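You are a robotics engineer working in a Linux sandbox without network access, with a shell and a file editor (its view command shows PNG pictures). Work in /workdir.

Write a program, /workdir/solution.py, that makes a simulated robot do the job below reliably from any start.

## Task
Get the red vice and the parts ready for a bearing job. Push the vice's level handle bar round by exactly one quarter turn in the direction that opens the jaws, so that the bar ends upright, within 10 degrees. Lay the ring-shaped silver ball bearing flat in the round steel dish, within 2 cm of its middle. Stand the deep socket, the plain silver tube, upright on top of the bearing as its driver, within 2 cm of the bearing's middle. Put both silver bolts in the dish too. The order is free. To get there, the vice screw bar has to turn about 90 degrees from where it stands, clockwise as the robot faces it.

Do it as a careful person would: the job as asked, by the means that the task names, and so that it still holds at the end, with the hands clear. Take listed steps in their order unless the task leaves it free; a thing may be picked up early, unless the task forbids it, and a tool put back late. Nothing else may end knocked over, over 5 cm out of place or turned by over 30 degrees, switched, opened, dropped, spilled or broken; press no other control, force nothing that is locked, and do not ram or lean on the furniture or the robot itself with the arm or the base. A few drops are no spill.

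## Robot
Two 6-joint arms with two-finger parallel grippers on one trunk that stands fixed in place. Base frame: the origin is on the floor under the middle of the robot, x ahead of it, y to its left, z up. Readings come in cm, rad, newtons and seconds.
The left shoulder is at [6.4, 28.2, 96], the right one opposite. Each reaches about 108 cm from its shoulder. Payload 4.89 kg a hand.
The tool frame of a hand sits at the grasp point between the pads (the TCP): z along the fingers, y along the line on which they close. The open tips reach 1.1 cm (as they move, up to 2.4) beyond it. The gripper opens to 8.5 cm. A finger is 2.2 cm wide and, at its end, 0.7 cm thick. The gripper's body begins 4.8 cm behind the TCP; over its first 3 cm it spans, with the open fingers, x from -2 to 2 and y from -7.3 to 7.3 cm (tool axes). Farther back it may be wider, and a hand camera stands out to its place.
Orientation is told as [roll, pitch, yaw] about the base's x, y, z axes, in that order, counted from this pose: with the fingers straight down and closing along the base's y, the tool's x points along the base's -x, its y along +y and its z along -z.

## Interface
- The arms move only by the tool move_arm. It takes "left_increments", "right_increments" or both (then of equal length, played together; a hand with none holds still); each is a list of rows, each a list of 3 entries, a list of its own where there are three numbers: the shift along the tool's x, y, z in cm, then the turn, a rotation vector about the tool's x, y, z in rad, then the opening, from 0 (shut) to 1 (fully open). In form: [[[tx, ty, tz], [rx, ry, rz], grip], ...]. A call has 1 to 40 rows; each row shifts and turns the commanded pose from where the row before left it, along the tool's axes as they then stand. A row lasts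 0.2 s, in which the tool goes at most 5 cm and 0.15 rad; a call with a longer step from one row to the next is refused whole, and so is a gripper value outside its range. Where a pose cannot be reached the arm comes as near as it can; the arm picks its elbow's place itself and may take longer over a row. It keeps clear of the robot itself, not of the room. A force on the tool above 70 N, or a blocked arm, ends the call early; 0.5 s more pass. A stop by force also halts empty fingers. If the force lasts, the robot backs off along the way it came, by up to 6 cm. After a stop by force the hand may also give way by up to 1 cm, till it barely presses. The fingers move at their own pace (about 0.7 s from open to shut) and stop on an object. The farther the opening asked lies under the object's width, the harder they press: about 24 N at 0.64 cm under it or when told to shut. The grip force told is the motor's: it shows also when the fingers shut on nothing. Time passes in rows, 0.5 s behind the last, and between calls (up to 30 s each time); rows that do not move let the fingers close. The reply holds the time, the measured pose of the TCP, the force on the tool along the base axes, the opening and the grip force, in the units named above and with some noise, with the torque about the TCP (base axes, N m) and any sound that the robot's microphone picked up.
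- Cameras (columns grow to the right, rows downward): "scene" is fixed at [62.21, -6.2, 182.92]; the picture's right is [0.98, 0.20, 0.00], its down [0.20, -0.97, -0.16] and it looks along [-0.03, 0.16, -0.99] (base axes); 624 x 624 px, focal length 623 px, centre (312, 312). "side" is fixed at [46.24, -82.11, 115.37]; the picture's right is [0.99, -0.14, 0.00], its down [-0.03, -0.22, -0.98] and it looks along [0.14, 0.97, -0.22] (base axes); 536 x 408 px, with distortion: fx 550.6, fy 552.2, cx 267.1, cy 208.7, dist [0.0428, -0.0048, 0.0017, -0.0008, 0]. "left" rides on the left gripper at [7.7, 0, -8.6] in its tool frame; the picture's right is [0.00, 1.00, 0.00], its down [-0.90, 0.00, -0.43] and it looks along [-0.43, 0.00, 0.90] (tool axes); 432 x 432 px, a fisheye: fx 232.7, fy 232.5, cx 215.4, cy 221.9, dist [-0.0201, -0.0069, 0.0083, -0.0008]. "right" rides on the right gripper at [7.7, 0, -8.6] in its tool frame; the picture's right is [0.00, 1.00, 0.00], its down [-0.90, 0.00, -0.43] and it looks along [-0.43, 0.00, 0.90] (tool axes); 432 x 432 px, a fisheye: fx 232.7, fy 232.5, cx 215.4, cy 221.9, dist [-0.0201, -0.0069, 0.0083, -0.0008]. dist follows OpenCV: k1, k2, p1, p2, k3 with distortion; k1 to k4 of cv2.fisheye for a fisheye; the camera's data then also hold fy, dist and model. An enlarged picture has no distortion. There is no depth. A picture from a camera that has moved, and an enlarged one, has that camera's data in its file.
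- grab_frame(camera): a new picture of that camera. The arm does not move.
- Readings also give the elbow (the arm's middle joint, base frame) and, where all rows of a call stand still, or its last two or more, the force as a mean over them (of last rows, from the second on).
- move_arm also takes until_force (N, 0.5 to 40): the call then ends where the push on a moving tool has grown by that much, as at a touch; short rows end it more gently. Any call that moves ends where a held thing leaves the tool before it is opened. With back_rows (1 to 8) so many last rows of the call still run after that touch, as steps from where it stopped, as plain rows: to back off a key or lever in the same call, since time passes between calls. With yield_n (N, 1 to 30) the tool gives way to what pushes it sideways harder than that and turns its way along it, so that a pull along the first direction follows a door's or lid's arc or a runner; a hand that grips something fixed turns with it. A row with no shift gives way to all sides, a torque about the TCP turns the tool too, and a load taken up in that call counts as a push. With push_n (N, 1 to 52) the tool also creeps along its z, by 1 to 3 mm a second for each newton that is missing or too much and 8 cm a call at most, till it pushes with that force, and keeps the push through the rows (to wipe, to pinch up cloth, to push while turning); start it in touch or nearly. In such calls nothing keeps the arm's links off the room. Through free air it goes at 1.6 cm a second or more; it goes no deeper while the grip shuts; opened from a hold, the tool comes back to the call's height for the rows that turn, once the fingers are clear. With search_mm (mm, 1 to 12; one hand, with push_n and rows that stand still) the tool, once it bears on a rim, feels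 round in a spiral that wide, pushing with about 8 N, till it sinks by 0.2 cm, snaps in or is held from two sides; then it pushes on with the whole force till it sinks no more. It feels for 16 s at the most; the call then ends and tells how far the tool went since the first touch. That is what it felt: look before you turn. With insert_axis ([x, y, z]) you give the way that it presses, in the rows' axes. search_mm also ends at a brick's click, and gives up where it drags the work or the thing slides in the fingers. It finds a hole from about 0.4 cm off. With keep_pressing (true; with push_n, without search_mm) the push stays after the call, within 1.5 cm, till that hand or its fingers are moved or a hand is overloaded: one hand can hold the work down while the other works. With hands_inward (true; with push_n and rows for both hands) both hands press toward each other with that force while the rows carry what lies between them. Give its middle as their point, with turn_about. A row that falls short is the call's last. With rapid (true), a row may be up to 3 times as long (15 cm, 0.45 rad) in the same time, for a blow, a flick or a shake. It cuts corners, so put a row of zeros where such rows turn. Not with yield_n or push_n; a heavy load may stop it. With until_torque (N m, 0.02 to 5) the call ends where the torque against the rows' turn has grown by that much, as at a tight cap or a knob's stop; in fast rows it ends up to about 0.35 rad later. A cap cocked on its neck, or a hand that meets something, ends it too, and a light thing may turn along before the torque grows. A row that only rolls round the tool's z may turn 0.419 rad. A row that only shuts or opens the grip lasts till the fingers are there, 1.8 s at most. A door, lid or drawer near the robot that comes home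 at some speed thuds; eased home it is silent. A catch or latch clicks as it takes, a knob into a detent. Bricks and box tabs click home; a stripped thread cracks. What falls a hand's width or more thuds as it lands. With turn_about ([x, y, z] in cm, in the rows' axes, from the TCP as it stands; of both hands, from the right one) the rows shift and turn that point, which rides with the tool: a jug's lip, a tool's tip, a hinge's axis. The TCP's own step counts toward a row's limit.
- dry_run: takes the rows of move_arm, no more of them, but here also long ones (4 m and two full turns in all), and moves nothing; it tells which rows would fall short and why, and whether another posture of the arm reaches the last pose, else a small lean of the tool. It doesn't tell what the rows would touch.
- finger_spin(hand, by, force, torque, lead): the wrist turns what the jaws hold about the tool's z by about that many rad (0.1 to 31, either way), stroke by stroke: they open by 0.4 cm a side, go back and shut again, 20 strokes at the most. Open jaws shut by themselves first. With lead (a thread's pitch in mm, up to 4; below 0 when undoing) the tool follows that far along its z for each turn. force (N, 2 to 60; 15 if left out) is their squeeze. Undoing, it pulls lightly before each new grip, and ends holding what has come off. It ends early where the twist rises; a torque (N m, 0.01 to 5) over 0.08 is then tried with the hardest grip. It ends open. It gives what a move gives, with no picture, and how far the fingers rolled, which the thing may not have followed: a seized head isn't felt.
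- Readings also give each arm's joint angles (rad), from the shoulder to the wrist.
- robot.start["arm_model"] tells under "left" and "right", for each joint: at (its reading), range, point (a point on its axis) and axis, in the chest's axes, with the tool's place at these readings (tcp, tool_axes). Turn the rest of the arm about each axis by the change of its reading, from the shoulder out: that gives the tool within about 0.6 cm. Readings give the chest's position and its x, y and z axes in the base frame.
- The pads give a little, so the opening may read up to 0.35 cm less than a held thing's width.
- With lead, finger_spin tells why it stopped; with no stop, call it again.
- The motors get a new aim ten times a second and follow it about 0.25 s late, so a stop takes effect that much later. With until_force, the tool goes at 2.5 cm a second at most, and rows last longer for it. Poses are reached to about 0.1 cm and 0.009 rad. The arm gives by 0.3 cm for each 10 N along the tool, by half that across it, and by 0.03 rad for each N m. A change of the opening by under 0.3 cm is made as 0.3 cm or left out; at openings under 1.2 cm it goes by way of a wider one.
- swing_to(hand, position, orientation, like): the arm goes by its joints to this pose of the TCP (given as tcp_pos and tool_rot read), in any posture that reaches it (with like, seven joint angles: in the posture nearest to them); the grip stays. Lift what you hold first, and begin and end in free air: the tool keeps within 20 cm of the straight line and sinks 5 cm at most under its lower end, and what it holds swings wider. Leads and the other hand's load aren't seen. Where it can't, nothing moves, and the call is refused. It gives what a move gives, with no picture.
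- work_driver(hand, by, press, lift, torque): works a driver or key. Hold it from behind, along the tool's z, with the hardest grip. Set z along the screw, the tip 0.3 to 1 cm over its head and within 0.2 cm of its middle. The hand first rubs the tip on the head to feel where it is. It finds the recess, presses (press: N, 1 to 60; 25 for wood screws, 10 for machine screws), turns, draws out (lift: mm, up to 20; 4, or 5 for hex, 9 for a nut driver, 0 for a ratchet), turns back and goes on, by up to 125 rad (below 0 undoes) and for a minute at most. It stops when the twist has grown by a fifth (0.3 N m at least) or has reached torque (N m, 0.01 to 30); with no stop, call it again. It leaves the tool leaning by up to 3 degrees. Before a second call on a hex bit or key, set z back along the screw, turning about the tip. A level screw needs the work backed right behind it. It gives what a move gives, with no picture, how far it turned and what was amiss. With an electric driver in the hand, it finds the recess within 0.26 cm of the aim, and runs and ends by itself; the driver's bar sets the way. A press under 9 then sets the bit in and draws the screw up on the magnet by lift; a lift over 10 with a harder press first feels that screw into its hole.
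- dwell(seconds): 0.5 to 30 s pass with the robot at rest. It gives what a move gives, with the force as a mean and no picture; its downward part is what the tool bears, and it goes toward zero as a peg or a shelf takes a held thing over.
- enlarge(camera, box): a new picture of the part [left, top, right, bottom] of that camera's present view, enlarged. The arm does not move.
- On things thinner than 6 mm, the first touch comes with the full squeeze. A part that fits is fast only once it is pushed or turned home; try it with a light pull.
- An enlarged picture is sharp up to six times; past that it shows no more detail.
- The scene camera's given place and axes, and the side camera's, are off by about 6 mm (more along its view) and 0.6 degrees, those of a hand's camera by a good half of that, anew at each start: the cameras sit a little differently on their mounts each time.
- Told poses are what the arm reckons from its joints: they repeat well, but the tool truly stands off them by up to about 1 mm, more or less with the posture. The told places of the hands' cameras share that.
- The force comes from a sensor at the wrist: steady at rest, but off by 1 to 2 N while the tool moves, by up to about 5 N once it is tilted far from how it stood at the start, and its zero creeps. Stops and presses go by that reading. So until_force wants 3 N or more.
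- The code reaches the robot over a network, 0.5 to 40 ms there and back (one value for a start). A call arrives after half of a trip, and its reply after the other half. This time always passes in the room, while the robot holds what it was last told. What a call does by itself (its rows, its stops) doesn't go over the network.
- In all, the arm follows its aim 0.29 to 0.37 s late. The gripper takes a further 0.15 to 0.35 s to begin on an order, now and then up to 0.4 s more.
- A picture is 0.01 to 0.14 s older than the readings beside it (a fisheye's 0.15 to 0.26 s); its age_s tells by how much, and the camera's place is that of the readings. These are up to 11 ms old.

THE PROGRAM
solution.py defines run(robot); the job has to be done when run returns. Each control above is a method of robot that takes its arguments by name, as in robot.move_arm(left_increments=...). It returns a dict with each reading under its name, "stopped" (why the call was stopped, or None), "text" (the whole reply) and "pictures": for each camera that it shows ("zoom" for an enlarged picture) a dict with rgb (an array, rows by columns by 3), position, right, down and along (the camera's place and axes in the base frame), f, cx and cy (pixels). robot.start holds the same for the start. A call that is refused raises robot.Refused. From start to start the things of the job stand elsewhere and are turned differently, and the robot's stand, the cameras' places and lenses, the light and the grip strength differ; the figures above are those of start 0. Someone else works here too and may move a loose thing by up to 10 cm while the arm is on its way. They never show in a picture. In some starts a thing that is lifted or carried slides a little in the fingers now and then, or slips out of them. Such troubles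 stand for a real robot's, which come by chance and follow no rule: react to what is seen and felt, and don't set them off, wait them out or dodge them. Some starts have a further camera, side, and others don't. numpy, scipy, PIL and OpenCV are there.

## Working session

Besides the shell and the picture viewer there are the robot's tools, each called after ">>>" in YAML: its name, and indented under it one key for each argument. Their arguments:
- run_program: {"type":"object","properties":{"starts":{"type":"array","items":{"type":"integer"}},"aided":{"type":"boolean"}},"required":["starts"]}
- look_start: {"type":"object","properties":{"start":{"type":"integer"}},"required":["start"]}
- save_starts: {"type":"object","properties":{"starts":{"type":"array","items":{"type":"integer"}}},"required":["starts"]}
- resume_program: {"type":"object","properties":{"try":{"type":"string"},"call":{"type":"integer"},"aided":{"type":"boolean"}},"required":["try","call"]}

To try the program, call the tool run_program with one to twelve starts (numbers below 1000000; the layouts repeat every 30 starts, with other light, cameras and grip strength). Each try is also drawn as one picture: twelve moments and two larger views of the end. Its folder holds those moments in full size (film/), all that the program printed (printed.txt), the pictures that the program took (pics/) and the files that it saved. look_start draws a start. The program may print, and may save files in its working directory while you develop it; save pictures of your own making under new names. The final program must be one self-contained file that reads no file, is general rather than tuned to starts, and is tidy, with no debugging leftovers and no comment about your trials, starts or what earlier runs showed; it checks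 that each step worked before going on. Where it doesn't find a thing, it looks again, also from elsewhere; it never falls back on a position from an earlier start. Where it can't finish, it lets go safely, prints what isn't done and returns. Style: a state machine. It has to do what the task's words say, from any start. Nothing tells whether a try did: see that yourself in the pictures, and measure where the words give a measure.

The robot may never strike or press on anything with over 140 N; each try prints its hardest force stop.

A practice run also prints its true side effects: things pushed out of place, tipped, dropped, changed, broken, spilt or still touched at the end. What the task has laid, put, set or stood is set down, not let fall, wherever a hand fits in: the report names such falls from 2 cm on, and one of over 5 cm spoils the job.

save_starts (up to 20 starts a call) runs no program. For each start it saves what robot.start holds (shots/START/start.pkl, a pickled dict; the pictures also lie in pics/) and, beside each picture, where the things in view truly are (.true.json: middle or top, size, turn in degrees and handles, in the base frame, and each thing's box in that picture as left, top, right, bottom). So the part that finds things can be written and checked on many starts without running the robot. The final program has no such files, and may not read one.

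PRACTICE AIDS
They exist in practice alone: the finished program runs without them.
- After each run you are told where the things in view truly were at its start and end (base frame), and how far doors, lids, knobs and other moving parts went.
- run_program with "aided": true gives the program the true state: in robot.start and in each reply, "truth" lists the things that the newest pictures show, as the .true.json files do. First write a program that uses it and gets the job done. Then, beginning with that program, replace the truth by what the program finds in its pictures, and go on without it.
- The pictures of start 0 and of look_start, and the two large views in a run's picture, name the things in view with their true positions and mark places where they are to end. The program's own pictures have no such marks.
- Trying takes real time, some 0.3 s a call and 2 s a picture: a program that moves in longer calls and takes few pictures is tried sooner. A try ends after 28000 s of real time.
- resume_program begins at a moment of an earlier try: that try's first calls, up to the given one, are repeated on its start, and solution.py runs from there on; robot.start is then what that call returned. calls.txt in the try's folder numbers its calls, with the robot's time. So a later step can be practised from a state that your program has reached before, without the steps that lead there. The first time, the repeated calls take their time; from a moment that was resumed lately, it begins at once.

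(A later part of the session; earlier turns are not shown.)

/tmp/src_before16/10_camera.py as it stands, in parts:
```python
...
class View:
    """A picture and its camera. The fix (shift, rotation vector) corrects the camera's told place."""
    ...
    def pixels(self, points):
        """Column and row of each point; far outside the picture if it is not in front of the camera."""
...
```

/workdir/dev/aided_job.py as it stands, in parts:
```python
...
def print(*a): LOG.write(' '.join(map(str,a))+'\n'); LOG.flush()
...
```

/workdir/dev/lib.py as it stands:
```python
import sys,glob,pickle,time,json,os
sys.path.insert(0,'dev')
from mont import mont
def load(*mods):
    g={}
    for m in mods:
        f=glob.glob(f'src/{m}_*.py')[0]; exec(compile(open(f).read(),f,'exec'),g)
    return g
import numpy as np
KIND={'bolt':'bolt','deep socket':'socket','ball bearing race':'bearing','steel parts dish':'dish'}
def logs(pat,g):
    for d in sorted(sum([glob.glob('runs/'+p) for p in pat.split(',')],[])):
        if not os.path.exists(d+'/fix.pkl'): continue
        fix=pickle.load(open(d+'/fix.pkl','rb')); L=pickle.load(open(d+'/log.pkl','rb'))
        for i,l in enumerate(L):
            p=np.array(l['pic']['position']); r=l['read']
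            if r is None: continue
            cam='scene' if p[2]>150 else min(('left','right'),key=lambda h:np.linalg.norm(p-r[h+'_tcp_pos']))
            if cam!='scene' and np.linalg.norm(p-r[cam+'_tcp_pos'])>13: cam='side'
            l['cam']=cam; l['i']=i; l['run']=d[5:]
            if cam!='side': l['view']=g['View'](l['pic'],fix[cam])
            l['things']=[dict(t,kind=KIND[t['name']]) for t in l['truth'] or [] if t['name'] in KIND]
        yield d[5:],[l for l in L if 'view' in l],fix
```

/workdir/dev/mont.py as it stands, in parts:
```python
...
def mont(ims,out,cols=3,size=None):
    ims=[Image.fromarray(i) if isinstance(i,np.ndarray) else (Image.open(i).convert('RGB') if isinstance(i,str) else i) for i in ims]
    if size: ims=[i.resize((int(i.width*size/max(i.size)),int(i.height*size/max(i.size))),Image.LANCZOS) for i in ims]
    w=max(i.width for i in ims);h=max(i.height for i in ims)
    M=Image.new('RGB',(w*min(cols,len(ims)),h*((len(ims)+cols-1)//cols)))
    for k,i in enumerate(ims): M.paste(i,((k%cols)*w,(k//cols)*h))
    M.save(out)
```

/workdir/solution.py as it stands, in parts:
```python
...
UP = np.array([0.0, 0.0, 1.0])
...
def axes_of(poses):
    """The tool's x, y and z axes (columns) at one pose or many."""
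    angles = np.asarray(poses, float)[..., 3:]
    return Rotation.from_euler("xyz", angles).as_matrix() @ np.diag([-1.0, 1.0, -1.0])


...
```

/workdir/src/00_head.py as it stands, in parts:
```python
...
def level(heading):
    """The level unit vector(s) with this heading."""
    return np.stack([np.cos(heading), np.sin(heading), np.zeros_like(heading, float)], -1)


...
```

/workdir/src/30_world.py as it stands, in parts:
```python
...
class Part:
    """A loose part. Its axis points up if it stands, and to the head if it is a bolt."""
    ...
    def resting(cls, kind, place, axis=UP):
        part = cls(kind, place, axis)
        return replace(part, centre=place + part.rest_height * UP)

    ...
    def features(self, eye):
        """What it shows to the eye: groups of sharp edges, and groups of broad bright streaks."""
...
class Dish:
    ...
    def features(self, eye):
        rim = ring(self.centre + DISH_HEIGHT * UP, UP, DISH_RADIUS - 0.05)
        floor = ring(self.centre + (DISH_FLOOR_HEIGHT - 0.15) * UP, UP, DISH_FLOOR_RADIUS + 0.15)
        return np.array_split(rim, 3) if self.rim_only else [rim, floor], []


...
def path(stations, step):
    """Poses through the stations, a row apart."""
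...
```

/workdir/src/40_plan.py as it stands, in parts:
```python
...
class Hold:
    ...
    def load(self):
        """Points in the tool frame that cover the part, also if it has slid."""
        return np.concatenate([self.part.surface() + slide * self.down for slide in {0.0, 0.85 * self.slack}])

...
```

>>> run_program:
  starts: [60,63,64,68,69,72,65,73]
  aided: true

```text
start 60: the program ran to its end; ended at 322 s after 163 calls; force stops 0; side effects: spark socket was dropped, not set down; picture: runs/016_start60/film.png
truly, at the start (base frame, cm): vice screw bar middle [55.0, 12.0, 84.6], turned to 0.0 degrees (shut 0.0, open 200.0); ball bearing race middle [68.1, -7.2, 80.6], turned 40.0 degrees; steel parts dish middle [83.2, 12.7, 82.1], turned 3.0 degrees; deep socket middle [67.8, -16.7, 83.0], turned -99.0 degrees; bolt middle [83.9, -11.2, 80.9], turned 125.0 degrees; bolt middle [90.3, -2.1, 80.9], turned 108.0 degrees; bench grinder plug middle [64.9, 29.5, 88.5], turned 90.0 degrees; vice jaw middle [62.5, 12.0, 87.0], slid to 0.0 (shut 0.0, open 8.0); bench grinder cord middle [71.3, 33.9, 81.2]
truly, at the end (base frame, cm): vice screw bar middle [54.8, 12.0, 84.6], turned to 90.1 degrees (shut 0.0, open 200.0); ball bearing race middle [83.2, 12.5, 82.0], turned 84.0 degrees; steel parts dish middle [83.2, 12.7, 82.1], turned 3.0 degrees; deep socket middle [83.3, 12.6, 85.6], turned -125.0 degrees; bolt middle [79.1, 13.1, 82.3], turned 85.0 degrees; bolt middle [86.7, 13.3, 82.3], turned 107.0 degrees; bench grinder plug middle [64.9, 29.5, 88.5], turned 90.0 degrees; bench grinder cord middle [71.3, 33.9, 81.2]; bench grinder wheels middle [83.0, 50.0, 92.5], turned to 0.0 degrees (shut 0.0, open 180.0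); vice jaw middle [62.3, 12.0, 87.0], slid to 0.15 (shut 0.0, open 8.0)
truly, parts that move: vice screw bar turns from 0 (shut) to 200 (open) degrees: 0 at the start, 0 to 90.1 on the way, 90.1 at the end; vice jaw slides from 0 (shut) to 80 (open) mm: 0 at the start, 0 to 1.5 on the way, 1.5 at the end; bench grinder wheels turns from 0 (shut) to 180 (open) degrees: 0 at the start, 0 to 0 on the way, 0 at the end; shop scale tare button slides from 0 (shut) to 2 (open) mm: -0 at the start, -0 to -0 on the way, -0 at the end
The job is done.

start 63: the program ran to its end; ended at 956 s after 613 calls; force stops 0; side effects: spark socket tipped; spark socket was dropped, not set down; picture: runs/016_start63/film.png
truly, at the start (base frame, cm): vice screw bar middle [55.0, 7.0, 84.6], turned to 0.0 degrees (shut 0.0, open 200.0); ball bearing race middle [73.1, -31.2, 80.6], turned -21.0 degrees; steel parts dish middle [89.5, 21.0, 82.1], turned 107.0 degrees; deep socket middle [82.7, -26.6, 83.0], turned -86.0 degrees; bolt middle [82.9, -9.5, 80.9], turned 36.0 degrees; bolt middle [72.6, -11.3, 80.9], turned 65.0 degrees; vice jaw middle [62.5, 7.0, 87.0], slid to 0.0 (shut 0.0, open 8.0); bench grinder plug middle [64.8, 24.5, 88.5], turned 90.0 degrees; bench grinder cord middle [71.3, 28.9, 81.2]
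truly, at the end (base frame, cm): vice screw bar middle [54.8, 7.0, 84.6], turned to 90.9 degrees (shut 0.0, open 200.0); ball bearing race middle [89.5, 21.1, 82.0], turned 54.0 degrees; steel parts dish middle [89.5, 21.0, 82.1], turned 107.0 degrees; deep socket middle [92.2, 18.6, 82.6], turned -68.0 degrees; bolt middle [85.8, 19.4, 82.2], turned -83.0 degrees; bolt middle [92.9, 23.3, 82.3], turned 109.0 degrees; bench grinder plug middle [64.8, 24.5, 88.5], turned 90.0 degrees; bench grinder wheels middle [83.0, 45.0, 92.5], turned to 0.0 degrees (shut 0.0, open 180.0); bench grinder cord middle [71.3, 28.9, 81.2]
truly, parts that move: vice screw bar turns from 0 (shut) to 200 (open) degrees: 0 at the start, 0 to 90.9 on the way, 90.9 at the end; vice jaw slides from 0 (shut) to 80 (open) mm: 0 at the start, 0 to 1.5 on the way, 1.5 at the end; bench grinder wheels turns from 0 (shut) to 180 (open) degrees: 0 at the start, 0 to 0 on the way, 0 at the end; shop scale tare button slides from 0 (shut) to 2 (open) mm: -0 at the start, -0 to -0 on the way, -0 at the end
Not done: the socket upright on the bearing.

start 64: the program ran to its end; ended at 2421 s after 1580 calls; force stops 0; side effects: spark socket tipped; spark socket was dropped, not set down; picture: runs/016_start64/film.png
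truly, at the start (base frame, cm): vice screw bar middle [55.0, 7.0, 84.6], turned to 0.0 degrees (shut 0.0, open 200.0); ball bearing race middle [85.5, -28.9, 80.6], turned -19.0 degrees; steel parts dish middle [86.1, 5.1, 82.1], turned 101.0 degrees; deep socket middle [84.4, -15.2, 83.0], turned 89.0 degrees; bolt middle [94.7, -16.5, 80.9], turned -39.0 degrees; bolt middle [67.4, -5.0, 80.9], turned -45.0 degrees; bench grinder plug middle [64.8, 24.5, 88.5], turned 90.0 degrees; vice jaw middle [62.5, 7.0, 87.0], slid to 0.0 (shut 0.0, open 8.0); bench grinder cord middle [71.3, 28.9, 81.2]; bench grinder wheels middle [83.0, 45.0, 92.5], turned to 0.0 degrees (shut 0.0, open 180.0)
truly, at the end (base frame, cm): vice screw bar middle [54.8, 7.0, 84.6], turned to 90.8 degrees (shut 0.0, open 200.0); ball bearing race middle [88.2, 6.4, 82.0], turned 57.0 degrees; steel parts dish middle [88.1, 6.5, 82.1], turned 101.0 degrees; deep socket middle [88.4, 10.0, 83.7], turned -20.0 degrees; bolt middle [87.1, 9.9, 82.3], turned 16.0 degrees; bolt middle [89.2, 3.2, 82.3], turned 15.0 degrees; bench grinder plug middle [64.8, 24.5, 88.5], turned 90.0 degrees; bench grinder wheels middle [83.0, 45.0, 92.5], turned to 0.0 degrees (shut 0.0, open 180.0); bench grinder cord middle [71.3, 28.9, 81.2]
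truly, parts that move: vice screw bar turns from 0 (shut) to 200 (open) degrees: 0 at the start, 0 to 90.8 on the way, 90.8 at the end; vice jaw slides from 0 (shut) to 80 (open) mm: 0 at the start, 0 to 1.5 on the way, 1.5 at the end; bench grinder wheels turns from 0 (shut) to 180 (open) degrees: 0 at the start, 0 to 0 on the way, 0 at the end; shop scale tare button slides from 0 (shut) to 2 (open) mm: -0 at the start, -0 to -0 on the way, -0 at the end
Not done: the socket upright on the bearing.

start 68: the program ran to its end; ended at 291 s after 141 calls; force stops 0; side effects: bolt was let fall 4 cm into its place; picture: runs/016_start68/film.png
truly, at the start (base frame, cm): vice screw bar middle [55.0, 12.0, 84.6], turned to 0.0 degrees (shut 0.0, open 200.0); ball bearing race middle [77.0, -16.0, 80.6], turned -124.0 degrees; steel parts dish middle [86.1, 13.6, 82.1], turned -26.0 degrees; deep socket middle [71.3, 0.5, 83.0], turned -156.0 degrees; bolt middle [67.8, -6.6, 80.9], turned -46.0 degrees; bolt middle [75.8, -25.2, 80.9], turned -64.0 degrees; bench grinder plug middle [64.8, 29.5, 88.5], turned 90.0 degrees; vice jaw middle [62.5, 12.0, 87.0], slid to 0.0 (shut 0.0, open 8.0); bench grinder cord middle [71.3, 33.9, 81.2]; bench grinder wheels middle [83.0, 50.0, 92.5], turned to 0.0 degrees (shut 0.0, open 180.0)
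truly, at the end (base frame, cm): vice screw bar middle [54.8, 12.0, 84.6], turned to 90.8 degrees (shut 0.0, open 200.0); ball bearing race middle [86.0, 13.7, 82.0], turned -63.0 degrees; steel parts dish middle [86.1, 13.6, 82.1], turned -26.0 degrees; deep socket middle [86.0, 13.9, 85.6], turned -142.0 degrees; bolt middle [82.8, 11.8, 82.3], turned -60.0 degrees; bolt middle [90.6, 13.9, 82.0], turned -66.0 degrees; bench grinder plug middle [64.8, 29.5, 88.5], turned 90.0 degrees; bench grinder cord middle [71.3, 33.9, 81.2]; bench grinder wheels middle [83.0, 50.0, 92.5], turned to 0.0 degrees (shut 0.0, open 180.0); vice jaw middle [62.3, 12.0, 87.0], slid to 0.15 (shut 0.0, open 8.0)
truly, parts that move: vice screw bar turns from 0 (shut) to 200 (open) degrees: 0 at the start, 0 to 90.8 on the way, 90.8 at the end; vice jaw slides from 0 (shut) to 80 (open) mm: 0 at the start, 0 to 1.5 on the way, 1.5 at the end; bench grinder wheels turns from 0 (shut) to 180 (open) degrees: 0 at the start, 0 to 0 on the way, 0 at the end; shop scale tare button slides from 0 (shut) to 2 (open) mm: -0 at the start, -0 to -0 on the way, -0 at the end
The job is done.

start 69: the program ran to its end; ended at 654 s after 364 calls; force stops 0; side effects: none; picture: runs/016_start69/film.png
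truly, at the start (base frame, cm): vice screw bar middle [55.0, 7.0, 84.6], turned to 0.0 degrees (shut 0.0, open 200.0); ball bearing race middle [89.4, -28.6, 80.6], turned -44.0 degrees; steel parts dish middle [84.7, 6.4, 82.1], turned -59.0 degrees; deep socket middle [84.1, -11.9, 83.0], turned 97.0 degrees; bolt middle [92.2, -10.2, 80.9], turned -157.0 degrees; bolt middle [78.4, -11.8, 80.9], turned 179.0 degrees; bench grinder plug middle [64.8, 24.5, 88.5], turned 90.0 degrees; vice jaw middle [62.5, 7.0, 87.0], slid to 0.0 (shut 0.0, open 8.0); bench grinder cord middle [71.3, 28.9, 81.2]
truly, at the end (base frame, cm): vice screw bar middle [54.8, 7.0, 84.6], turned to 90.1 degrees (shut 0.0, open 200.0); ball bearing race middle [85.0, 6.8, 82.0], turned 30.0 degrees; steel parts dish middle [84.7, 6.4, 82.1], turned -59.0 degrees; deep socket middle [85.1, 6.8, 85.6], turned -113.0 degrees; bolt middle [85.7, 3.0, 82.3], turned -166.0 degrees; bolt middle [83.6, 10.0, 82.3], turned -166.0 degrees; bench grinder plug middle [64.8, 24.5, 88.5], turned 90.0 degrees; bench grinder wheels middle [83.0, 45.0, 92.5], turned to 0.0 degrees (shut 0.0, open 180.0); bench grinder cord middle [71.3, 28.9, 81.2]
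truly, parts that move: vice screw bar turns from 0 (shut) to 200 (open) degrees: 0 at the start, 0 to 90.1 on the way, 90.1 at the end; vice jaw slides from 0 (shut) to 80 (open) mm: 0 at the start, 0 to 1.5 on the way, 1.5 at the end; bench grinder wheels turns from 0 (shut) to 180 (open) degrees: 0 at the start, 0 to 0 on the way, 0 at the end; shop scale tare button slides from 0 (shut) to 2 (open) mm: -0 at the start, -0 to -0 on the way, -0 at the end
The job is done.

start 72: the program ran to its end; ended at 415 s after 219 calls; force stops 0; side effects: none; picture: runs/016_start72/film.png
truly, at the start (base frame, cm): vice screw bar middle [55.0, 17.0, 84.6], turned to 0.0 degrees (shut 0.0, open 200.0); ball bearing race middle [82.7, -0.5, 80.6], turned 178.0 degrees; steel parts dish middle [87.9, 26.2, 82.1], turned 113.0 degrees; deep socket middle [71.7, -22.6, 83.0], turned -142.0 degrees; bolt middle [71.0, 3.9, 80.9], turned 179.0 degrees; bolt middle [74.1, -10.0, 80.9], turned 145.0 degrees; vice jaw middle [62.5, 17.0, 87.0], slid to 0.0 (shut 0.0, open 8.0); bench grinder plug middle [64.9, 34.5, 88.5], turned 90.0 degrees; bench grinder cord middle [71.3, 38.9, 81.2]
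truly, at the end (base frame, cm): vice screw bar middle [54.8, 17.0, 84.6], turned to 89.9 degrees (shut 0.0, open 200.0); ball bearing race middle [87.9, 26.3, 82.0], turned -94.0 degrees; steel parts dish middle [87.9, 26.2, 82.1], turned 113.0 degrees; deep socket middle [87.7, 26.3, 85.6], turned -142.0 degrees; bolt middle [85.7, 22.5, 82.2], turned 156.0 degrees; bolt middle [89.8, 29.3, 82.3], turned 150.0 degrees; bench grinder plug middle [64.9, 34.5, 88.5], turned 90.0 degrees; vice jaw middle [62.3, 17.0, 87.0], slid to 0.15 (shut 0.0, open 8.0); bench grinder cord middle [71.3, 38.9, 81.2]; bench grinder wheels middle [83.0, 55.0, 92.5], turned to 0.0 degrees (shut 0.0, open 180.0)
truly, parts that move: vice screw bar turns from 0 (shut) to 200 (open) degrees: 0 at the start, 0 to 89.9 on the way, 89.9 at the end; vice jaw slides from 0 (shut) to 80 (open) mm: 0 at the start, 0 to 1.5 on the way, 1.5 at the end; bench grinder wheels turns from 0 (shut) to 180 (open) degrees: 0 at the start, 0 to 0 on the way, 0 at the end; shop scale tare button slides from 0 (shut) to 2 (open) mm: -0 at the start, -0 to -0 on the way, -0 at the end
The job is done.

start 65: the program ran to its end; ended at 336 s after 175 calls; force stops 0; side effects: none; picture: runs/016_start65/film.png
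truly, at the start (base frame, cm): vice screw bar middle [55.0, 12.0, 84.6], turned to 0.0 degrees (shut 0.0, open 200.0); ball bearing race middle [89.6, -21.2, 80.6], turned 147.0 degrees; steel parts dish middle [74.2, -4.6, 82.1], turned 99.0 degrees; deep socket middle [71.9, -16.7, 83.0], turned 71.0 degrees; bolt middle [78.3, -21.9, 80.9], turned 33.0 degrees; bolt middle [88.5, -8.5, 80.9], turned 115.0 degrees; bench grinder plug middle [64.9, 29.5, 88.5], turned 90.0 degrees; vice jaw middle [62.5, 12.0, 87.0], slid to 0.0 (shut 0.0, open 8.0); bench grinder cord middle [71.3, 33.9, 81.2]; bench grinder wheels middle [83.0, 50.0, 92.5], turned to 0.0 degrees (shut 0.0, open 180.0)
truly, at the end (base frame, cm): vice screw bar middle [54.8, 12.0, 84.6], turned to 90.2 degrees (shut 0.0, open 200.0); ball bearing race middle [74.2, -4.6, 82.0], turned 116.0 degrees; steel parts dish middle [74.2, -4.6, 82.1], turned 99.0 degrees; deep socket middle [74.0, -4.7, 85.6], turned 73.0 degrees; bolt middle [71.0, -2.8, 82.3], turned 59.0 degrees; bolt middle [77.6, -5.7, 82.3], turned 75.0 degrees; bench grinder plug middle [64.9, 29.5, 88.5], turned 90.0 degrees; bench grinder cord middle [71.3, 33.9, 81.2]; bench grinder wheels middle [83.0, 50.0, 92.5], turned to 0.0 degrees (shut 0.0, open 180.0); vice jaw middle [62.3, 12.0, 87.0], slid to 0.15 (shut 0.0, open 8.0)
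truly, parts that move: vice screw bar turns from 0 (shut) to 200 (open) degrees: 0 at the start, 0 to 90.2 on the way, 90.2 at the end; vice jaw slides from 0 (shut) to 80 (open) mm: 0 at the start, 0 to 1.5 on the way, 1.5 at the end; bench grinder wheels turns from 0 (shut) to 180 (open) degrees: 0 at the start, 0 to 0 on the way, 0 at the end; shop scale tare button slides from 0 (shut) to 2 (open) mm: -0 at the start, -0 to -0 on the way, -0 at the end
The job is done.

start 73: the program ran to its end; ended at 458 s after 243 calls; force stops 0; side effects: bolt was let fall 3 cm into its place; picture: runs/016_start73/film.png
truly, at the start (base frame, cm): vice screw bar middle [55.0, 12.0, 84.6], turned to 0.0 degrees (shut 0.0, open 200.0); ball bearing race middle [80.6, 7.2, 80.6], turned -88.0 degrees; steel parts dish middle [93.7, 24.6, 82.1], turned -6.0 degrees; deep socket middle [78.0, -14.6, 83.0], turned 72.0 degrees; bolt middle [91.9, -22.4, 80.9], turned 92.0 degrees; bolt middle [75.0, -27.0, 80.9], turned -68.0 degrees; bench grinder plug middle [64.9, 29.5, 88.5], turned 90.0 degrees; vice jaw middle [62.5, 12.0, 87.0], slid to 0.0 (shut 0.0, open 8.0); bench grinder cord middle [71.3, 33.9, 81.2]; bench grinder wheels middle [83.0, 50.0, 92.5], turned to 0.0 degrees (shut 0.0, open 180.0)
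truly, at the end (base frame, cm): vice screw bar middle [54.8, 12.0, 84.6], turned to 90.0 degrees (shut 0.0, open 200.0); ball bearing race middle [94.4, 25.3, 82.0], turned -58.0 degrees; steel parts dish middle [93.7, 24.6, 82.1], turned -6.0 degrees; deep socket middle [94.7, 25.2, 85.6], turned 40.0 degrees; bolt middle [93.5, 21.5, 82.3], turned 124.0 degrees; bolt middle [90.3, 22.8, 82.3], turned -66.0 degrees; bench grinder plug middle [64.9, 29.5, 88.5], turned 90.0 degrees; bench grinder cord middle [71.3, 33.9, 81.2]; bench grinder wheels middle [83.0, 50.0, 92.5], turned to 0.0 degrees (shut 0.0, open 180.0); vice jaw middle [62.3, 12.0, 87.0], slid to 0.15 (shut 0.0, open 8.0)
truly, parts that move: vice screw bar turns from 0 (shut) to 200 (open) degrees: 0 at the start, 0 to 90 on the way, 90 at the end; vice jaw slides from 0 (shut) to 80 (open) mm: 0 at the start, 0 to 1.5 on the way, 1.5 at the end; bench grinder wheels turns from 0 (shut) to 180 (open) degrees: 0 at the start, 0 to 0 on the way, 0 at the end; shop scale tare button slides from 0 (shut) to 2 (open) mm: -0 at the start, -0 to -0 on the way, -0 at the end
The job is done.
```

```bash
cd /workdir; python dev/brief.py '016_*' | cut -c1-1500; for s in 60 63; do echo == $s; grep -A40 DROP runs/016_start$s/log.txt | grep -v "^      pic" | cut -c1-330 | head -24; done
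```

```text
016_start60 cali(79.92) <  true g race[68.1, -7.2, 80.6] y40 t0 s dish[83.2, 12.7> T1.52 feel(79.95) turn_bar>turn_bar <  true g race[68.1, -7.2, 80.6] y40 t0 s dish[83.2, 12.7> | l bolt DISH 1.8 <INJ ['socket', np.int64(0), 4.756470285004345]> T0.83 <  true g race[68.1, -7.2, 80.6] y40 t0 s dish[83.2, 12.7> | l bolt DISH 1.5 T0.76 <  true g race[68.1, -7.2, 80.6] y40 t0 s dish[83.2, 12.7> | l bearing DISH 0.6 T0.9 <  true g race[83.2, 12.6, 82.0] y84 t0 s dish[83.2, 12.7> | l socket DISH 0.1 <DROP [80.99, 8.44, 92.13]> <  true g race[83.2, 12.5, 82.0] y84 t0 s dish[83.2, 12.7> | l socket DISH 1.8 T0.91 <  true g race[83.2, 12.5, 82.0] y84 t0 s dish[83.2, 12.7> choose>finish finish>None[321 cpu 35]
    The job is done.
016_start63 cali(80.08) <  true g race[73.1, -31.2, 80.6] y-21 t0 s dish[89.5, 21> T1.39 feel(79.97) turn_bar>turn_bar <  true g race[73.1, -31.2, 80.6] y-21 t0 s dish[89.5, 21> | l bolt DISH 1.3 <INJ ['socket', np.int64(0), 4.072141368889399]> T0.87 <  true g race[73.1, -31.2, 80.6] y-21 t0 s dish[89.5, 21> | l bolt DISH 1.6 T1.08 <  true g race[73.1, -31.2, 80.6] y-21 t0 s dish[89.5, 21> | l bearing DISH 2.2 T0.81 <  true g race[89.5, 21.2, 82.0] y54 t0 s dish[89.5, 21.0> | l socket DISH 3.2 <DROP [89.03, 17.32, 91.94]> <  true g race[89.5, 21.1, 82.0] y54 t0 s dish[89.5, 21.0> | l socket~ bench 6.7 <left fell short err [0.31, 0.03, 1.01] w 6.92 F [0.2, -0.6, 0.6]> <left fell short err [-0.2, -0.02, -0.97] w 6.96 F [0.6, -0.3, 0.4]> grasp>survey <  true g race[89.5, 21.1, 82.0] y54 t0 s dish[89.5, 21.0> | l socket~ bench 7.8 <left fell short err [0.26, -0.17, 0.98] w 6.96 F [1.2, -0.5, 0.4]> <left fell short err [-0.22, 0.15, -0.98] w 6.96 F [0.8, -0.6, 0.4]> grasp>survey <  true g race[89.5, 21.1, 82.0] y54 t0 s dish[89.5, 21.0> | l socket~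 bench 12.9 <left fell short err [0.38, 0.04, 1.02] w 6.92 F [0.8, -0.3, 0.7]> <left fell short err [-0.33, -0.06, -1.08] w 6.96 F [1.0, -0.6, 0.6]> grasp>survey <  true g race[89.5, 21.1, 82.0] y54 t0 s dish[89.5, 21.0> | l socket~ bench 13.8 <left fell short err [0.3, 0.08, 0.99] w 6.92 F [0.3, -0.1, 0.8]> <left fell short err [-0.22, -0.03, -0.95] w 6.96 F [0.9, -0.5, 0.4]> grasp>survey <  true g race[89.5, 21.1, 82.0] y54 t0 s dish[8
    Not done: the socket upright on the bearing.
016_start64 cali(80.14) <  true g race[85.5, -28.9, 80.6] y-19 t0 s dish[86.1, 5.> T1.35 feel(79.99) turn_bar>turn_bar <  true g race[85.5, -28.9, 80.6] y-19 t0 s dish[86.1, 5.> | r bolt DISH 1.9 grasp>survey <  true g race[85.5, -28.9, 80.6] y-19 t0 s dish[86.1, 5.> | r bolt DISH 1.7 <INJ ['socket', np.int64(0), 0.04994869592708295]> T0.94 <  true g race[85.5, -28.9, 80.6] y-19 t0 s dish[86.1, 5.> | l bolt DISH 1.2 T0.81 <  true g race[85.5, -28.9, 80.6] y-19 t0 s dish[86.1, 5.> | r bearing DISH 1.8 T0.85 <  true g race[86.2, 4.8, 82.0] y56 t0 s dish[86.1, 5.1, > | r socket DISH 0.4 <DROP [86.08, 4.72, 90.63]> <  true g race[86.2, 4.8, 82.0] y56 t0 s dish[86.1, 5.1, > | l socket~ bench 1.3 T0.54 grasp>survey <  true g race[86.2, 4.8, 82.0] y56 t0 s dish[86.1, 5.1, > | l socket~ bench 1.4 T0.52 grasp>survey <  true g race[86.2, 4.8, 82.0] y56 t0 s dish[86.1, 5.1, > | r socket~ bench 2.1 T0.51 grasp>survey <  true g race[86.2, 4.8, 82.0] y56 t0 s dish[86.1, 5.1, > | l socket~ bench 2.3 T0.54 grasp>survey <  true g race[86.2, 4.8, 82.0] y56 t0 s dish[86.1, 5.1, > | l socket~ bench 4.0 grasp>survey <  true g race[87.3, 5.7, 82.0] y57 t0 s dish[87.2, 5.9, > | r socket~ bench 3.6 grasp>survey <  true g race[88.2, 6.4, 82.0] y57 t0 s dish[88.1, 6.5, > | l socket~ bench 1.4 T0.52 grasp>survey <  true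 g race[88.2, 6.4, 82.0] y57 t0 s dish[88.1, 6.5, > | l socket~ bench 1.5 T0.54 grasp>survey <  true g race[88.2, 6.4, 82.0] y57 t0 s dish[88.1, 6.5, > | l socket~ bench 2.4 T0.51 grasp>
    Not done: the socket upright on the bearing.
016_start65 cali(79.95) <  true g race[89.6, -21.2, 80.6] y147 t0 s dish[74.2, -4> T1.55 feel(80.00) turn_bar>turn_bar <  true g race[89.6, -21.2, 80.6] y147 t0 s dish[74.2, -4> | r bolt DISH 1.4 <INJ ['socket', np.int64(0), 5.148340652273052]> T0.87 <  true g race[89.6, -21.2, 80.6] y147 t0 s dish[74.2, -4> | r bolt DISH 1.4 T0.86 <  true g race[89.6, -21.2, 80.6] y147 t0 s dish[74.2, -4> | r bearing DISH 0.6 T0.89 <  true g race[74.2, -4.6, 82.0] y116 t0 s dish[74.2, -4.> | r socket DISH 0.1 <slip> <  true g race[74.2, -4.6, 82.0] y116 t0 s dish[74.2, -4.> | r socket DISH 0.1 <DROP [73.02, -9.39, 92.39]> <  true g race[74.2, -4.6, 82.0] y116 t0 s dish[74.2, -4.> | r socket DISH 1.5 T0.89 <  true g race[74.2, -4.6, 82.0] y116 t0 s dish[74.2, -4.> choose>finish finish>None[336 cpu 41]
    The job is done.
016_start68 cali(80.10) <  true g race[77.0, -16.0, 80.6] y-124 t0 s dish[86.1, 1> T1.38 feel(79.99) turn_bar>turn_bar <  true g race[77.0, -16.0, 80.6] y-124 t0 s dish[86.1, 1> | l bolt DISH 1.9 <INJ ['bolt', np.int64(0), 0.20175233596274061]> <DROP [88.37, 12.86, 86.02]> <  true g race[77.0, -16.0, 80.6] y-124 t0 s dish[86.1, 1> | l bolt DISH 1.4 T0.76 <  true g race[77.0, -16.0, 80.6] y-124 t0 s dish[86.1, 1> | l bearing DISH 0.6 T0.86 <  true g race[86.0, 13.7, 82.0] y-63 t0 s dish[86.1, 13.> | l socket DISH 0.2 T0.88 <  true g race[86.0, 13.7, 82.0] y-63 t0 s dish[86.1, 13.> choose>finish finish>None[291 cpu 34]
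    The job is done.
016_start69 cali(79.79) <  true g race[89.4, -28.6, 80.6] y-44 t0 s dish[84.7, 6.> T1.66 feel(79.95) turn_bar>turn_bar <  true g race[89.4, -28.6, 80.6] y-44 t0 s dish[84.7, 6.> | r bolt DISH 1.3 <INJ ['socket', np.int64(0), 3.8980966523836766]> T0.76 <  true g race[89.4, -28.6, 80.6] y-44 t0 s dish[84.7, 6.> | r bolt DISH 1.4 T0.76 <  true g race[89.4, -28.6, 80.6] y-44 t0 s dish[84.7, 6.> | r bearing DISH 2.0 T0.95 <  true g race[84.5, 6.5, 82.0] y32 t0 s dish[84.7, 6.4, > | l socket DISH 0.6 <slip> <  true g race[84.5, 6.5, 82.0] y32 t0 s dish[84.7, 6.4, > | l socket DISH 0.6 <DROP [84.25, 2.72, 92.07]> <  true g race[85.0, 6.8, 82.0] y30 t0 s dish[84.7, 6.4, > | l socket~ bench 6.2 T2.06 <  true g race[85.0, 6.8, 82.0] y30 t0 s dish[84.7, 6.4, > | r socket~ bench 2.9 <slip> <  true g race[85.0, 6.8, 82.0] y30 t0 s dish[84.7, 6.4, > | r socket~ bench 3.2 <slip> <  true g race[85.0, 6.8, 82.0] y30 t0 s dish[84.7, 6.4, > | l socket~ bench 1.3 <slip> <  true g race[85.0, 6.8, 82.0] y30 t0 s dish[84.7, 6.4, > | l socket~ bench 0.4 approach>choose | r socket~ bench 0.1 T2.04 <  true g race[85.0, 6.8, 82.0] y30 t0 s dish[84.7, 6.4, > | l socket~ bench 0.3 approach>choose | r socket~ bench 2.1 T2.15 <  true g race[85.0, 6.8, 82.0] y30 t0 s dish[84.7, 6.4, > | l socket DISH 0.1 T0.92 <  true g race[85.0, 6.8, 82.0] y30 t0 s dish[84.7, 6.4, > choose>finish finish>None[653 cpu 132]
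    The job is done.
016_start72 cali(80.01) <  true g race[82.7, -0.5, 80.6] y178 t0 s dish[87.9, 26.> T1.42 feel(79.93) turn_bar>turn_bar <  true g race[82.7, -0.5, 80.6] y178 t0 s dish[87.9, 26.> | l bolt DISH 1.2 <INJ ['bearing', np.int64(0), 1.7894963883827957]> T0.83 <  true g race[82.7, -0.5, 80.6] y178 t0 s dish[87.9, 26.> | l bolt DISH 1.2 <slip> <  true g race[82.7, -0.5, 80.6] y178 t0 s dish[87.9, 26.> | l bolt DISH 1.4 T0.85 <  true g race[82.7, -0.5, 80.6] y178 t0 s dish[87.9, 26.> | l bearing DISH 0.6 <slip> <  true g race[82.8, -0.3, 80.6] y179 t0 s dish[87.9, 26.> | l bearing DISH 0.6 <slip> <  true g race[82.8, -0.3, 80.6] y175 t0 s dish[87.9, 26.> | l bearing DISH 0.6 <DROP [87.54, 24.77, 85.85]> <  true g race[87.7, 25.1, 82.0] y-98 t0 s dish[87.9, 26.> | l bearing DISH 1.0 <slip> <  true g race[87.6, 25.3, 82.0] y-95 t0 s dish[87.9, 26.> | l bearing DISH 0.9 T0.83 <  true g race[87.9, 26.3, 82.0] y-94 t0 s dish[87.9, 26.> | l socket DISH 0.3 T0.96 <  true g race[87.9, 26.3, 82.0] y-94 t0 s dish[87.9, 26.> choose>finish finish>None[414 cpu 43]
    The job is done.
016_start73 cali(79.95) <  true g race[80.6, 7.2, 80.6] y-88 t0 s dish[93.7, 24.6> T1.5 feel(79.95) turn_bar>turn_bar <  true g race[80.6, 7.2, 80.6] y-88 t0 s dish[93.7, 24.6> | l bolt DISH 2.3 <INJ ['bolt', np.int64(1), 4.725563510594601]> T0.79 <  true g race[80.6, 7.2, 80.6] y-88 t0 s dish[93.7, 24.6> | r bolt bench 1.2 T2.01 <  true g race[80.6, 7.2, 80.6] y-88 t0 s dish[93.7, 24.6> | l bolt DISH 1.4 <DROP [93.06, 20.24, 86.92]> <  true g race[80.6, 7.2, 80.6] y-88 t0 s dish[93.7, 24.6> | l bearing DISH 4.2 T0.88 <  true g race[94.4, 25.3, 82.0] y-58 t0 s dish[93.7, 24.> | l socket DISH 0.3 <slip> <  true g race[94.4, 25.3, 82.0] y-58 t0 s dish[93.7, 24.> | l socket~ bench 0.4 <slip> <  true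 g race[94.4, 25.3, 82.0] y-58 t0 s dish[93.7, 24.> | l socket DISH 0.3 <slip> <  true g race[94.4, 25.3, 82.0] y-58 t0 s dish[93.7, 24.> | l socket DISH 0.2 T0.85 <  true g race[94.4, 25.3, 82.0] y-58 t0 s dish[93.7, 24.> choose>finish finish>None[457 cpu 74]
    The job is done.
== 60
    DROP [80.99, 8.44, 92.13]
carry>recover [273 cpu 32] 
recover>survey [275 cpu 32] 
      true g race[83.2, 12.5, 82.0] y84 t0 s dish[83.2, 12.7, 82.1] y3 t0 socket[81.1, 8.3, 84.4] y-111 t0 bolt[79.1, 13.1, 82.3] y85 t0 bolt[86.7, 13.3, 82.3] y107 t0
survey>choose [280 cpu 33] dish[83.1, 12.6] bearing[83.05, 12.5, 81.95] h0 s0.78 socket[81.0, 8.25, 84.35] h0 s0.82 bolt[78.85, 13.15, 82.2] h-93 s0.61 bolt[86.4, 13.35, 82.2] h-69 s0.58
choose>approach [280 cpu 33] left socket[81.0, 8.25, 84.35] h0 s0.82 DISH [81.0, 8.25, 85.95, 0.0, 0.0, 1.05] open 4.2 -> [83.05, 12.5, 87.15, 0.0, 0.0, 0.79] cost 1.8
approach>grasp [287 cpu 34] socket[80.95, 8.1, 84.35] h0 s0.78 | truth g race[83.2, 12.5, 82.0] y84 t0 s dish[83.2, 12.7, 82.1] y3 t0 socket[81.1, 8.3, 84.4] y-111 t0 bolt[79.1, 13.1, 82.3] y85 t0 bolt[86.7, 13.3, 82.3] y107 t0
grasp>carry [297 cpu 34] w 2.44
carry>aim [299 cpu 34] 
aim>set_down [299 cpu 34] socket[80.95, 8.1, 84.35] h0 s0.78 | truth g race[83.2, 12.5, 82.0] y84 t0 s dish[83.2, 12.7, 82.1] y3 t0 socket[83.2, 12.7, 90.3] y-125 t0 bolt[79.1, 13.1, 82.3] y85 t0 bolt[86.7, 13.3, 82.3] y107 t0
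    stop left stopped in row 6 (left hand): TOUCH; the commanded pose now lies on th err [0.03, -0.02, 0.91] w 2.44 F [0.2, -0.2, 1.3]
set_down>survey [317 cpu 34] 
      true g race[83.2, 12.5, 82.0] y84 t0 s dish[83.2, 12.7, 82.1] y3 t0 socket[83.3, 12.6, 85.6] y-125 t0 bolt[79.1, 13.1, 82.3] y85 t0 bolt[86.7, 13.3, 82.3] y107 t0
survey>choose [321 cpu 35] dish[83.1, 12.6] bearing[83.04, 12.48, 81.95] h0 s0.51 socket[83.09, 12.48, 85.55] h0 s0.78 bolt[78.85, 13.15, 82.2] h-93 s0.57 bolt[86.5, 13.3, 82.2] h-69 s0.43
choose>finish [321 cpu 35] 
finish>None [321 cpu 35] 
== 63
    DROP [89.03, 17.32, 91.94]
carry>recover [334 cpu 81] 
recover>survey [336 cpu 81] 
```

```bash
cd /workdir; for s in 63 64; do echo == $s; grep -A400 DROP runs/016_start$s/log.txt | grep -v "^      pic" | cut -c1-300 | head -$((s==63?12:48)); done; grep -n "move_arm" runs/016_start63/calls.txt | sed -n 95,112p | cut -c1-250
```

```text
== 63
    DROP [89.03, 17.32, 91.94]
carry>recover [334 cpu 81] 
recover>survey [336 cpu 81] 
      true g race[89.5, 21.1, 82.0] y54 t0 s dish[89.5, 21.0, 82.1] y107 t0 socket[92.2, 18.6, 82.6] y-68 t90 bolt[85.8, 19.4, 82.2] y-83 t60 bolt[92.9, 23.3, 82.3] y109 t0
survey>choose [340 cpu 95] dish[89.5, 21.04] bearing[89.45, 21.29, 81.97] h0 s0.73 bolt[92.7, 23.59, 82.22] h-69 s0.44 bolt[85.55, 19.44, 82.22] h92 s0.43 socket~[92.1, 18.79, 82.62] h-157 s0.63
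choose>approach [340 cpu 95] left socket~[92.1, 18.79, 82.62] h-157 s0.63 bench [91.7, 19.73, 84.81, 0.0, -0.44, -1.17] open 6.9 -> [69.55, -12.87, 83.41, 0.0, -0.44, -0.71] cost 6.7
approach>grasp [363 cpu 95] socket~[92.1, 18.79, 82.62] h-157 s0.63 | truth g race[89.5, 21.1, 82.0] y54 t0 s dish[89.5, 21.0, 82.1] y107 t0 socket[92.2, 18.6, 82.6] y-68 t90 bolt[85.8, 19.4, 82.2] y-83 t60 bolt[92.9, 23.3, 82.3] y109 t0
    stop left fell short err [0.31, 0.03, 1.01] w 6.92 F [0.2, -0.6, 0.6]
    stop left fell short err [-0.2, -0.02, -0.97] w 6.96 F [0.6, -0.3, 0.4]
grasp>survey [370 cpu 96] w 6.96
      true g race[89.5, 21.1, 82.0] y54 t0 s dish[89.5, 21.0, 82.1] y107 t0 socket[92.2, 18.6, 82.6] y-68 t90 bolt[85.8, 19.4, 82.2] y-83 t60 bolt[92.9, 23.3, 82.3] y109 t0
survey>choose [375 cpu 110] dish[89.5, 21.09] bearing[89.45, 21.24, 81.97] h0 s0.72 bolt[92.7, 23.59, 82.22] h-69 s0.44 bolt[85.55, 19.44, 82.22] h92 s0.43 socket~[92.15, 18.74, 82.62] h-157 s0.63
== 64
    DROP [86.08, 4.72, 90.63]
carry>recover [313 cpu 46] 
recover>survey [315 cpu 46] 
      true g race[86.2, 4.8, 82.0] y56 t0 s dish[86.1, 5.1, 82.1] y101 t0 socket[86.3, 8.4, 83.7] y-21 t95 bolt[85.1, 8.4, 82.3] y16 t0 bolt[87.0, 1.6, 82.3] y15 t0
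survey>choose [357 cpu 79] dish[86.16, 5.07] bearing[86.21, 4.72, 81.99] h0 s0.61 bolt[87.11, 1.67, 82.24] h-163 s0.50 socket~[86.51, 8.77, 82.64] h-97 s0.78 bolt[75.76, 30.3, 80.84] h-106 s0.40
choose>approach [357 cpu 80] left socket~[86.51, 8.77, 82.64] h-97 s0.78 bench [86.49, 8.61, 84.43, 0.0, 0.09, -1.69] open 4.2 -> [84.89, 22.54, 83.03, 0.0, 0.09, -1.81] cost 1.3
approach>grasp [368 cpu 80] socket~[86.51, 8.77, 82.64] h-97 s0.78 | truth g race[86.2, 4.8, 82.0] y56 t0 s dish[86.1, 5.1, 82.1] y101 t0 socket[86.3, 8.4, 83.7] y-21 t95 bolt[85.1, 8.4, 82.3] y16 t0 bolt[87.0, 1.6, 82.3] y15 t0
    stop left stopped in row 16 (left hand): TOUCH; the commanded pose now lies on t err [0.06, 0.08, 0.54] w 4.2 F [-0.4, -0.4, 0.8]
grasp>survey [375 cpu 80] w 4.20
      true g race[86.2, 4.8, 82.0] y56 t0 s dish[86.1, 5.1, 82.1] y101 t0 socket[86.3, 8.4, 83.7] y-21 t95 bolt[85.1, 8.4, 82.3] y16 t0 bolt[87.0, 1.6, 82.3] y15 t0
survey>choose [419 cpu 117] dish[86.16, 5.07] bearing[86.21, 4.72, 81.99] h0 s0.61 bolt[87.11, 1.67, 82.24] h-163 s0.50 socket~[86.51, 8.77, 82.64] h-97 s0.79 bolt[76.09, 30.97, 80.84] h76 s0.36
choose>approach [419 cpu 118] left socket~[86.51, 8.77, 82.64] h-97 s0.79 bench [86.49, 8.61, 84.43, 0.0, -0.09, 1.45] open 4.2 -> [84.89, 22.54, 83.03, 0.0, -0.09, 1.33] cost 1.4
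approach>grasp [434 cpu 118] socket~[86.51, 8.77, 82.64] h-97 s0.79 | truth g race[86.2, 4.8, 82.0] y56 t0 s dish[86.1, 5.1, 82.1] y101 t0 socket[86.3, 8.4, 83.7] y-21 t95 bolt[85.1, 8.4, 82.3] y16 t0 bolt[87.0, 1.6, 82.3] y15 t0
    stop left stopped in row 16 (left hand): TOUCH; the commanded pose now lies on t err [0.02, -0.04, 0.52] w 4.28 F [-0.8, 0.0, 1.8]
grasp>survey [441 cpu 118] w 4.24
      true g race[86.2, 4.8, 82.0] y56 t0 s dish[86.1, 5.1, 82.1] y101 t0 socket[86.3, 8.4, 83.7] y-21 t95 bolt[85.1, 8.4, 82.3] y16 t0 bolt[87.0, 1.6, 82.3] y15 t0
survey>choose [483 cpu 151] dish[86.16, 5.07] bearing[86.21, 4.72, 81.99] h0 s0.62 bolt[87.11, 1.67, 82.24] h-163 s0.49 socket~[86.51, 8.77, 82.64] h83 s0.79 bolt[76.26, 31.13, 80.84] h76 s0.37
choose>approach [483 cpu 151] right socket~[86.51, 8.77, 82.64] h83 s0.79 bench [86.42, 8.07, 84.57, 0.0, -0.35, 1.45] open 4.2 -> [72.49, -11.86, 83.17, 0.0, -0.35, 0.9] cost 2.1
approach>grasp [500 cpu 151] socket~[86.51, 8.77, 82.64] h83 s0.79 | truth g race[86.2, 4.8, 82.0] y56 t0 s dish[86.1, 5.1, 82.1] y101 t0 socket[86.3, 8.4, 83.7] y-21 t95 bolt[85.1, 8.4, 82.3] y16 t0 bolt[87.0, 1.6, 82.3] y15 t0
    stop right stopped in row 15 (right hand): TOUCH; the commanded pose now lies on  err [0.04, -0.02, 0.51] w 4.24 F [-1.0, 1.0, 2.4]
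grasp>survey [507 cpu 151] w 4.24
      true g race[86.2, 4.8, 82.0] y56 t0 s dish[86.1, 5.1, 82.1] y101 t0 socket[86.3, 8.4, 83.7] y-21 t95 bolt[85.1, 8.4, 82.3] y16 t0 bolt[87.0, 1.6, 82.3] y15 t0
survey>choose [550 cpu 188] dish[86.16, 5.07] bearing[86.21, 4.72, 81.99] h0 s0.61 bolt[87.11, 1.67, 82.24] h-163 s0.49 socket~[86.51, 8.77, 82.64] h-97 s0.79 bolt[75.76, 30.3, 80.84] h-106 s0.39
choose>approach [550 cpu 189] left socket~[86.51, 8.77, 82.64] h-97 s0.79 bench [86.26, 8.02, 84.75, 0.07, 0.35, -1.69] open 4.2 -> [86.59, 21.98, 83.35, 0.07, 0.35, -1.8] cost 2.3
approach>grasp [562 cpu 189] socket~[86.51, 8.77, 82.64] h-97 s0.79 | truth g race[86.2, 4.8, 82.0] y56 t0 s dish[86.1, 5.1, 82.1] y101 t0 socket[86.3, 8.4, 83.7] y-21 t95 bolt[85.1, 8.4, 82.3] y16 t0 bolt[87.0, 1.6, 82.3] y15 t0
    stop left stopped in row 16 (left hand): TOUCH; the commanded pose now lies on t err [0.02, 0.02, 0.54] w 4.2 F [0.0, -0.2, 0.2]
grasp>survey [569 cpu 189] w 4.20
230:230 397.8 s move_arm
231:231 399.1 s move_arm
232:232 403.0 s move_arm
233:233 405.1 s move_arm
234:234 410.9 s move_arm
252:252 428.3 s move_arm
253:253 433.5 s move_arm
254:254 434.8 s move_arm
255:255 438.9 s move_arm
256:256 441.0 s move_arm
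257:257 446.2 s move_arm
275:275 464.2 s move_arm
276:276 470.0 s move_arm
277:277 471.3 s move_arm
278:278 475.2 s move_arm
279:279 477.3 s move_arm
280:280 483.0 s move_arm
298:298 500.8 s move_arm
```

```bash
cd /workdir; grep -A60 DROP runs/016_start64/log.txt | grep "bolt\[7[56]" | head -3; cat > dev/t32.py <<'E'
import sys; sys.path.insert(0,'dev')
from env import *
import re
r=sys.argv[1]; P=pickle.load(open(f'runs/{r}/pics.pkl','rb'))
i=int(sys.argv[2]); p=P[i]; view=View(p['pic'],p['fix']); im=p['pic']['rgb'].copy()
b=Part.resting('bolt',np.array([75.76,30.3,80]),level(np.radians(-106)))
im2=im.copy()
for g in sum(b.features(view.position),[]):
    for x,y in view.pixels(g[:,:3]): cv2.circle(im2,(int(x),int(y)),0,(255,0,0))
mont([im,im2],'/tmp/c.png',2)
E
python dev/t32.py 016_start64 $(grep -A60 DROP runs/016_start64/log.txt | grep -m1 "bolt\[75" | grep -o "pic[0-9]*" | tr -d pic); sed -n 215,236p runs/016_start63/calls.txt; ls runs/016_start63
```

```text
      pic91 fine bolt[75.55, 31.13, 80.84] h67 s0.25
215 376.8 s enlarge
216 376.9 s enlarge
217 377.0 s enlarge
218 377.2 s enlarge
219 377.3 s enlarge
220 377.4 s enlarge
221 377.5 s enlarge
222 377.6 s enlarge
223 377.8 s enlarge
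224 377.9 s enlarge
225 378.0 s enlarge
226 378.1 s enlarge
227 378.2 s enlarge
228 378.3 s enlarge
229 392.3 s move_arm
230 397.8 s move_arm
231 399.1 s move_arm
232 403.0 s move_arm
233 405.1 s move_arm
234 410.9 s move_arm
235 410.9 s enlarge
236 411.1 s enlarge
calls.txt
film
film.png
log.txt
pics
pics.pkl
printed.txt
solution.py
world.pkl
```

View /tmp/c.png

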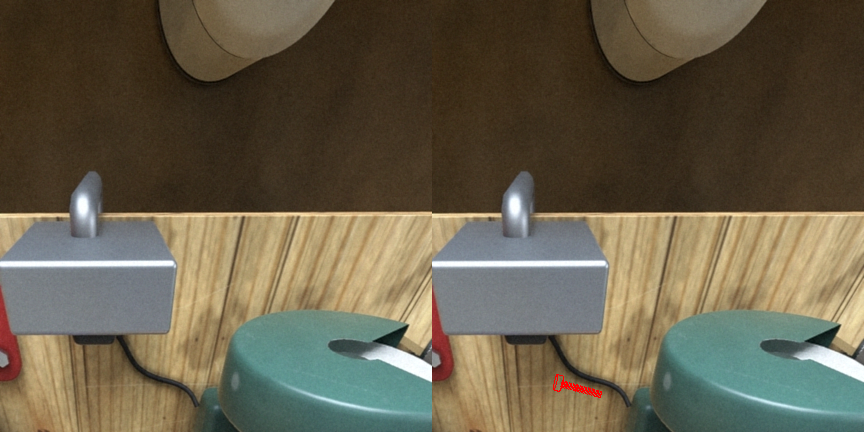

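```bash
cd /workdir; cat src/*.py > solution.py; cat >> solution.py <<'E'

def run(robot):
    r=robot.start; print(r['left_tcp_pos'],r['left_tool_rot'],r['left_joint angles'])
    p=np.r_[r['left_tcp_pos'],r['left_tool_rot']]; d=(axes_of(p).T@(-0.5*UP)).tolist()
    rows=[[d,[0,0,0],6.9/8.5]]*14+[[[0,0,0],[0,0,0],6.9/8.5]]*2
    print(robot.dry_run(left_increments=rows)['text'])
    o=robot.move_arm(left_increments=rows,until_force=6); print(o['text'])
    o=robot.dwell(seconds=1); print(o['left_tcp_pos'],o['left_force'])
E
```

```text
(no output)
```

>>> resume_program:
  try: "016_start63"
  call: 231

```text
start 63: the program ran to its end; ended at 405 s after 3 calls; force stops 0; side effects: spark socket tipped; spark socket was dropped, not set down; picture: runs/017_start63/film.png
truly, at the start (base frame, cm): vice screw bar middle [55.0, 7.0, 84.6], turned to 0.0 degrees (shut 0.0, open 200.0); ball bearing race middle [73.1, -31.2, 80.6], turned -21.0 degrees; steel parts dish middle [89.5, 21.0, 82.1], turned 107.0 degrees; deep socket middle [82.7, -26.6, 83.0], turned -86.0 degrees; bolt middle [82.9, -9.5, 80.9], turned 36.0 degrees; bolt middle [72.6, -11.3, 80.9], turned 65.0 degrees; vice jaw middle [62.5, 7.0, 87.0], slid to 0.0 (shut 0.0, open 8.0); bench grinder plug middle [64.8, 24.5, 88.5], turned 90.0 degrees; bench grinder cord middle [71.3, 28.9, 81.2]
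truly, at the end (base frame, cm): vice screw bar middle [54.8, 7.0, 84.6], turned to 90.9 degrees (shut 0.0, open 200.0); ball bearing race middle [89.5, 21.1, 82.0], turned 54.0 degrees; steel parts dish middle [89.5, 21.0, 82.1], turned 107.0 degrees; deep socket middle [92.2, 18.6, 82.6], turned -68.0 degrees; bolt middle [85.8, 19.4, 82.2], turned -83.0 degrees; bolt middle [92.9, 23.3, 82.3], turned 109.0 degrees; bench grinder cord middle [71.3, 28.9, 81.2]; shop scale tare button middle [109.0, -0.2, 86.4], slid to -0.0 (shut 0.0, open 0.2); bench grinder plug middle [64.8, 24.5, 88.5], turned 90.0 degrees; bench grinder wheels middle [83.0, 45.0, 92.5], turned to 0.0 degrees (shut 0.0, open 180.0); wire brush middle [119.0, 36.5, 82.0], turned -172.0 degrees; pine block middle [121.0, 22.0, 81.7], turned -164.0 degrees; vice jaw middle [62.3, 7.0, 87.0], slid to 0.15 (shut 0.0, open 8.0); hex steel rod middle [109.5, 51.0, 80.6], turned -108.0 degrees; shop scale middle [115.0, -14.5, 101.0], turned 180.0 degrees
truly, parts that move: vice screw bar turns from 0 (shut) to 200 (open) degrees: 0 at the start, 0 to 90.9 on the way, 90.9 at the end; vice jaw slides from 0 (shut) to 80 (open) mm: 0 at the start, 0 to 1.5 on the way, 1.5 at the end; bench grinder wheels turns from 0 (shut) to 180 (open) degrees: 0 at the start, 0 to 0 on the way, 0 at the end; shop scale tare button slides from 0 (shut) to 2 (open) mm: -0 at the start, -0 to -0 on the way, -0 at the end
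[91.77, 19.65, 91.8] [0.0, 0.433, 1.97] [-0.005, 0.923, 0.0, 0.895, 1.995, 1.173, 2.0]
every row is in reach
time_s: 403.1
left_tcp_pos: [92.0, 19.68, 85.73]
left_tool_rot: [-0.012, 0.436, 1.965]
left_force: [0.5, -0.9, 0.4]
left_mean force: [0.82, -0.61, 0.58]
left_torque: [0.09, 0.09, -0.02]
left_width: 6.92
left_finger_force: 0.0
left_joint angles: [-0.005, 0.979, 0.0, 0.956, 2.122, 1.173, 2.0]
left_elbow: [41.31, 41.5, 119.7]
right_tcp_pos: [49.97, -42.17, 113.99]
right_tool_rot: [0.004, -0.002, 0.004]
right_force: [-0.6, 0.0, -0.3]
right_mean force: [-0.13, 0.08, -0.29]
right_torque: [0.02, -0.11, -0.01]
right_width: 8.52
right_finger_force: 0.1
right_joint angles: [-0.314, -0.173, 0.0, 1.737, 1.562, 1.567, -0.318]
right_elbow: [-0.81, -39.09, 137.88]
left joints allow a turn about the tool's z of: [5.061, -1.047]
the left forearm leant on something, up to 45 N
chest position: [-0.02, -0.05, 96.01]
chest axes: [[1.0, 0.0, 0.0002], [0.0, 1.0, 0.0005], [-0.0002, -0.0005, 1.0]]
hardest press of base, trunk or arm so far: 56 N
[92.0, 19.68, 85.73] [0.7, -0.3, 0.5]
```

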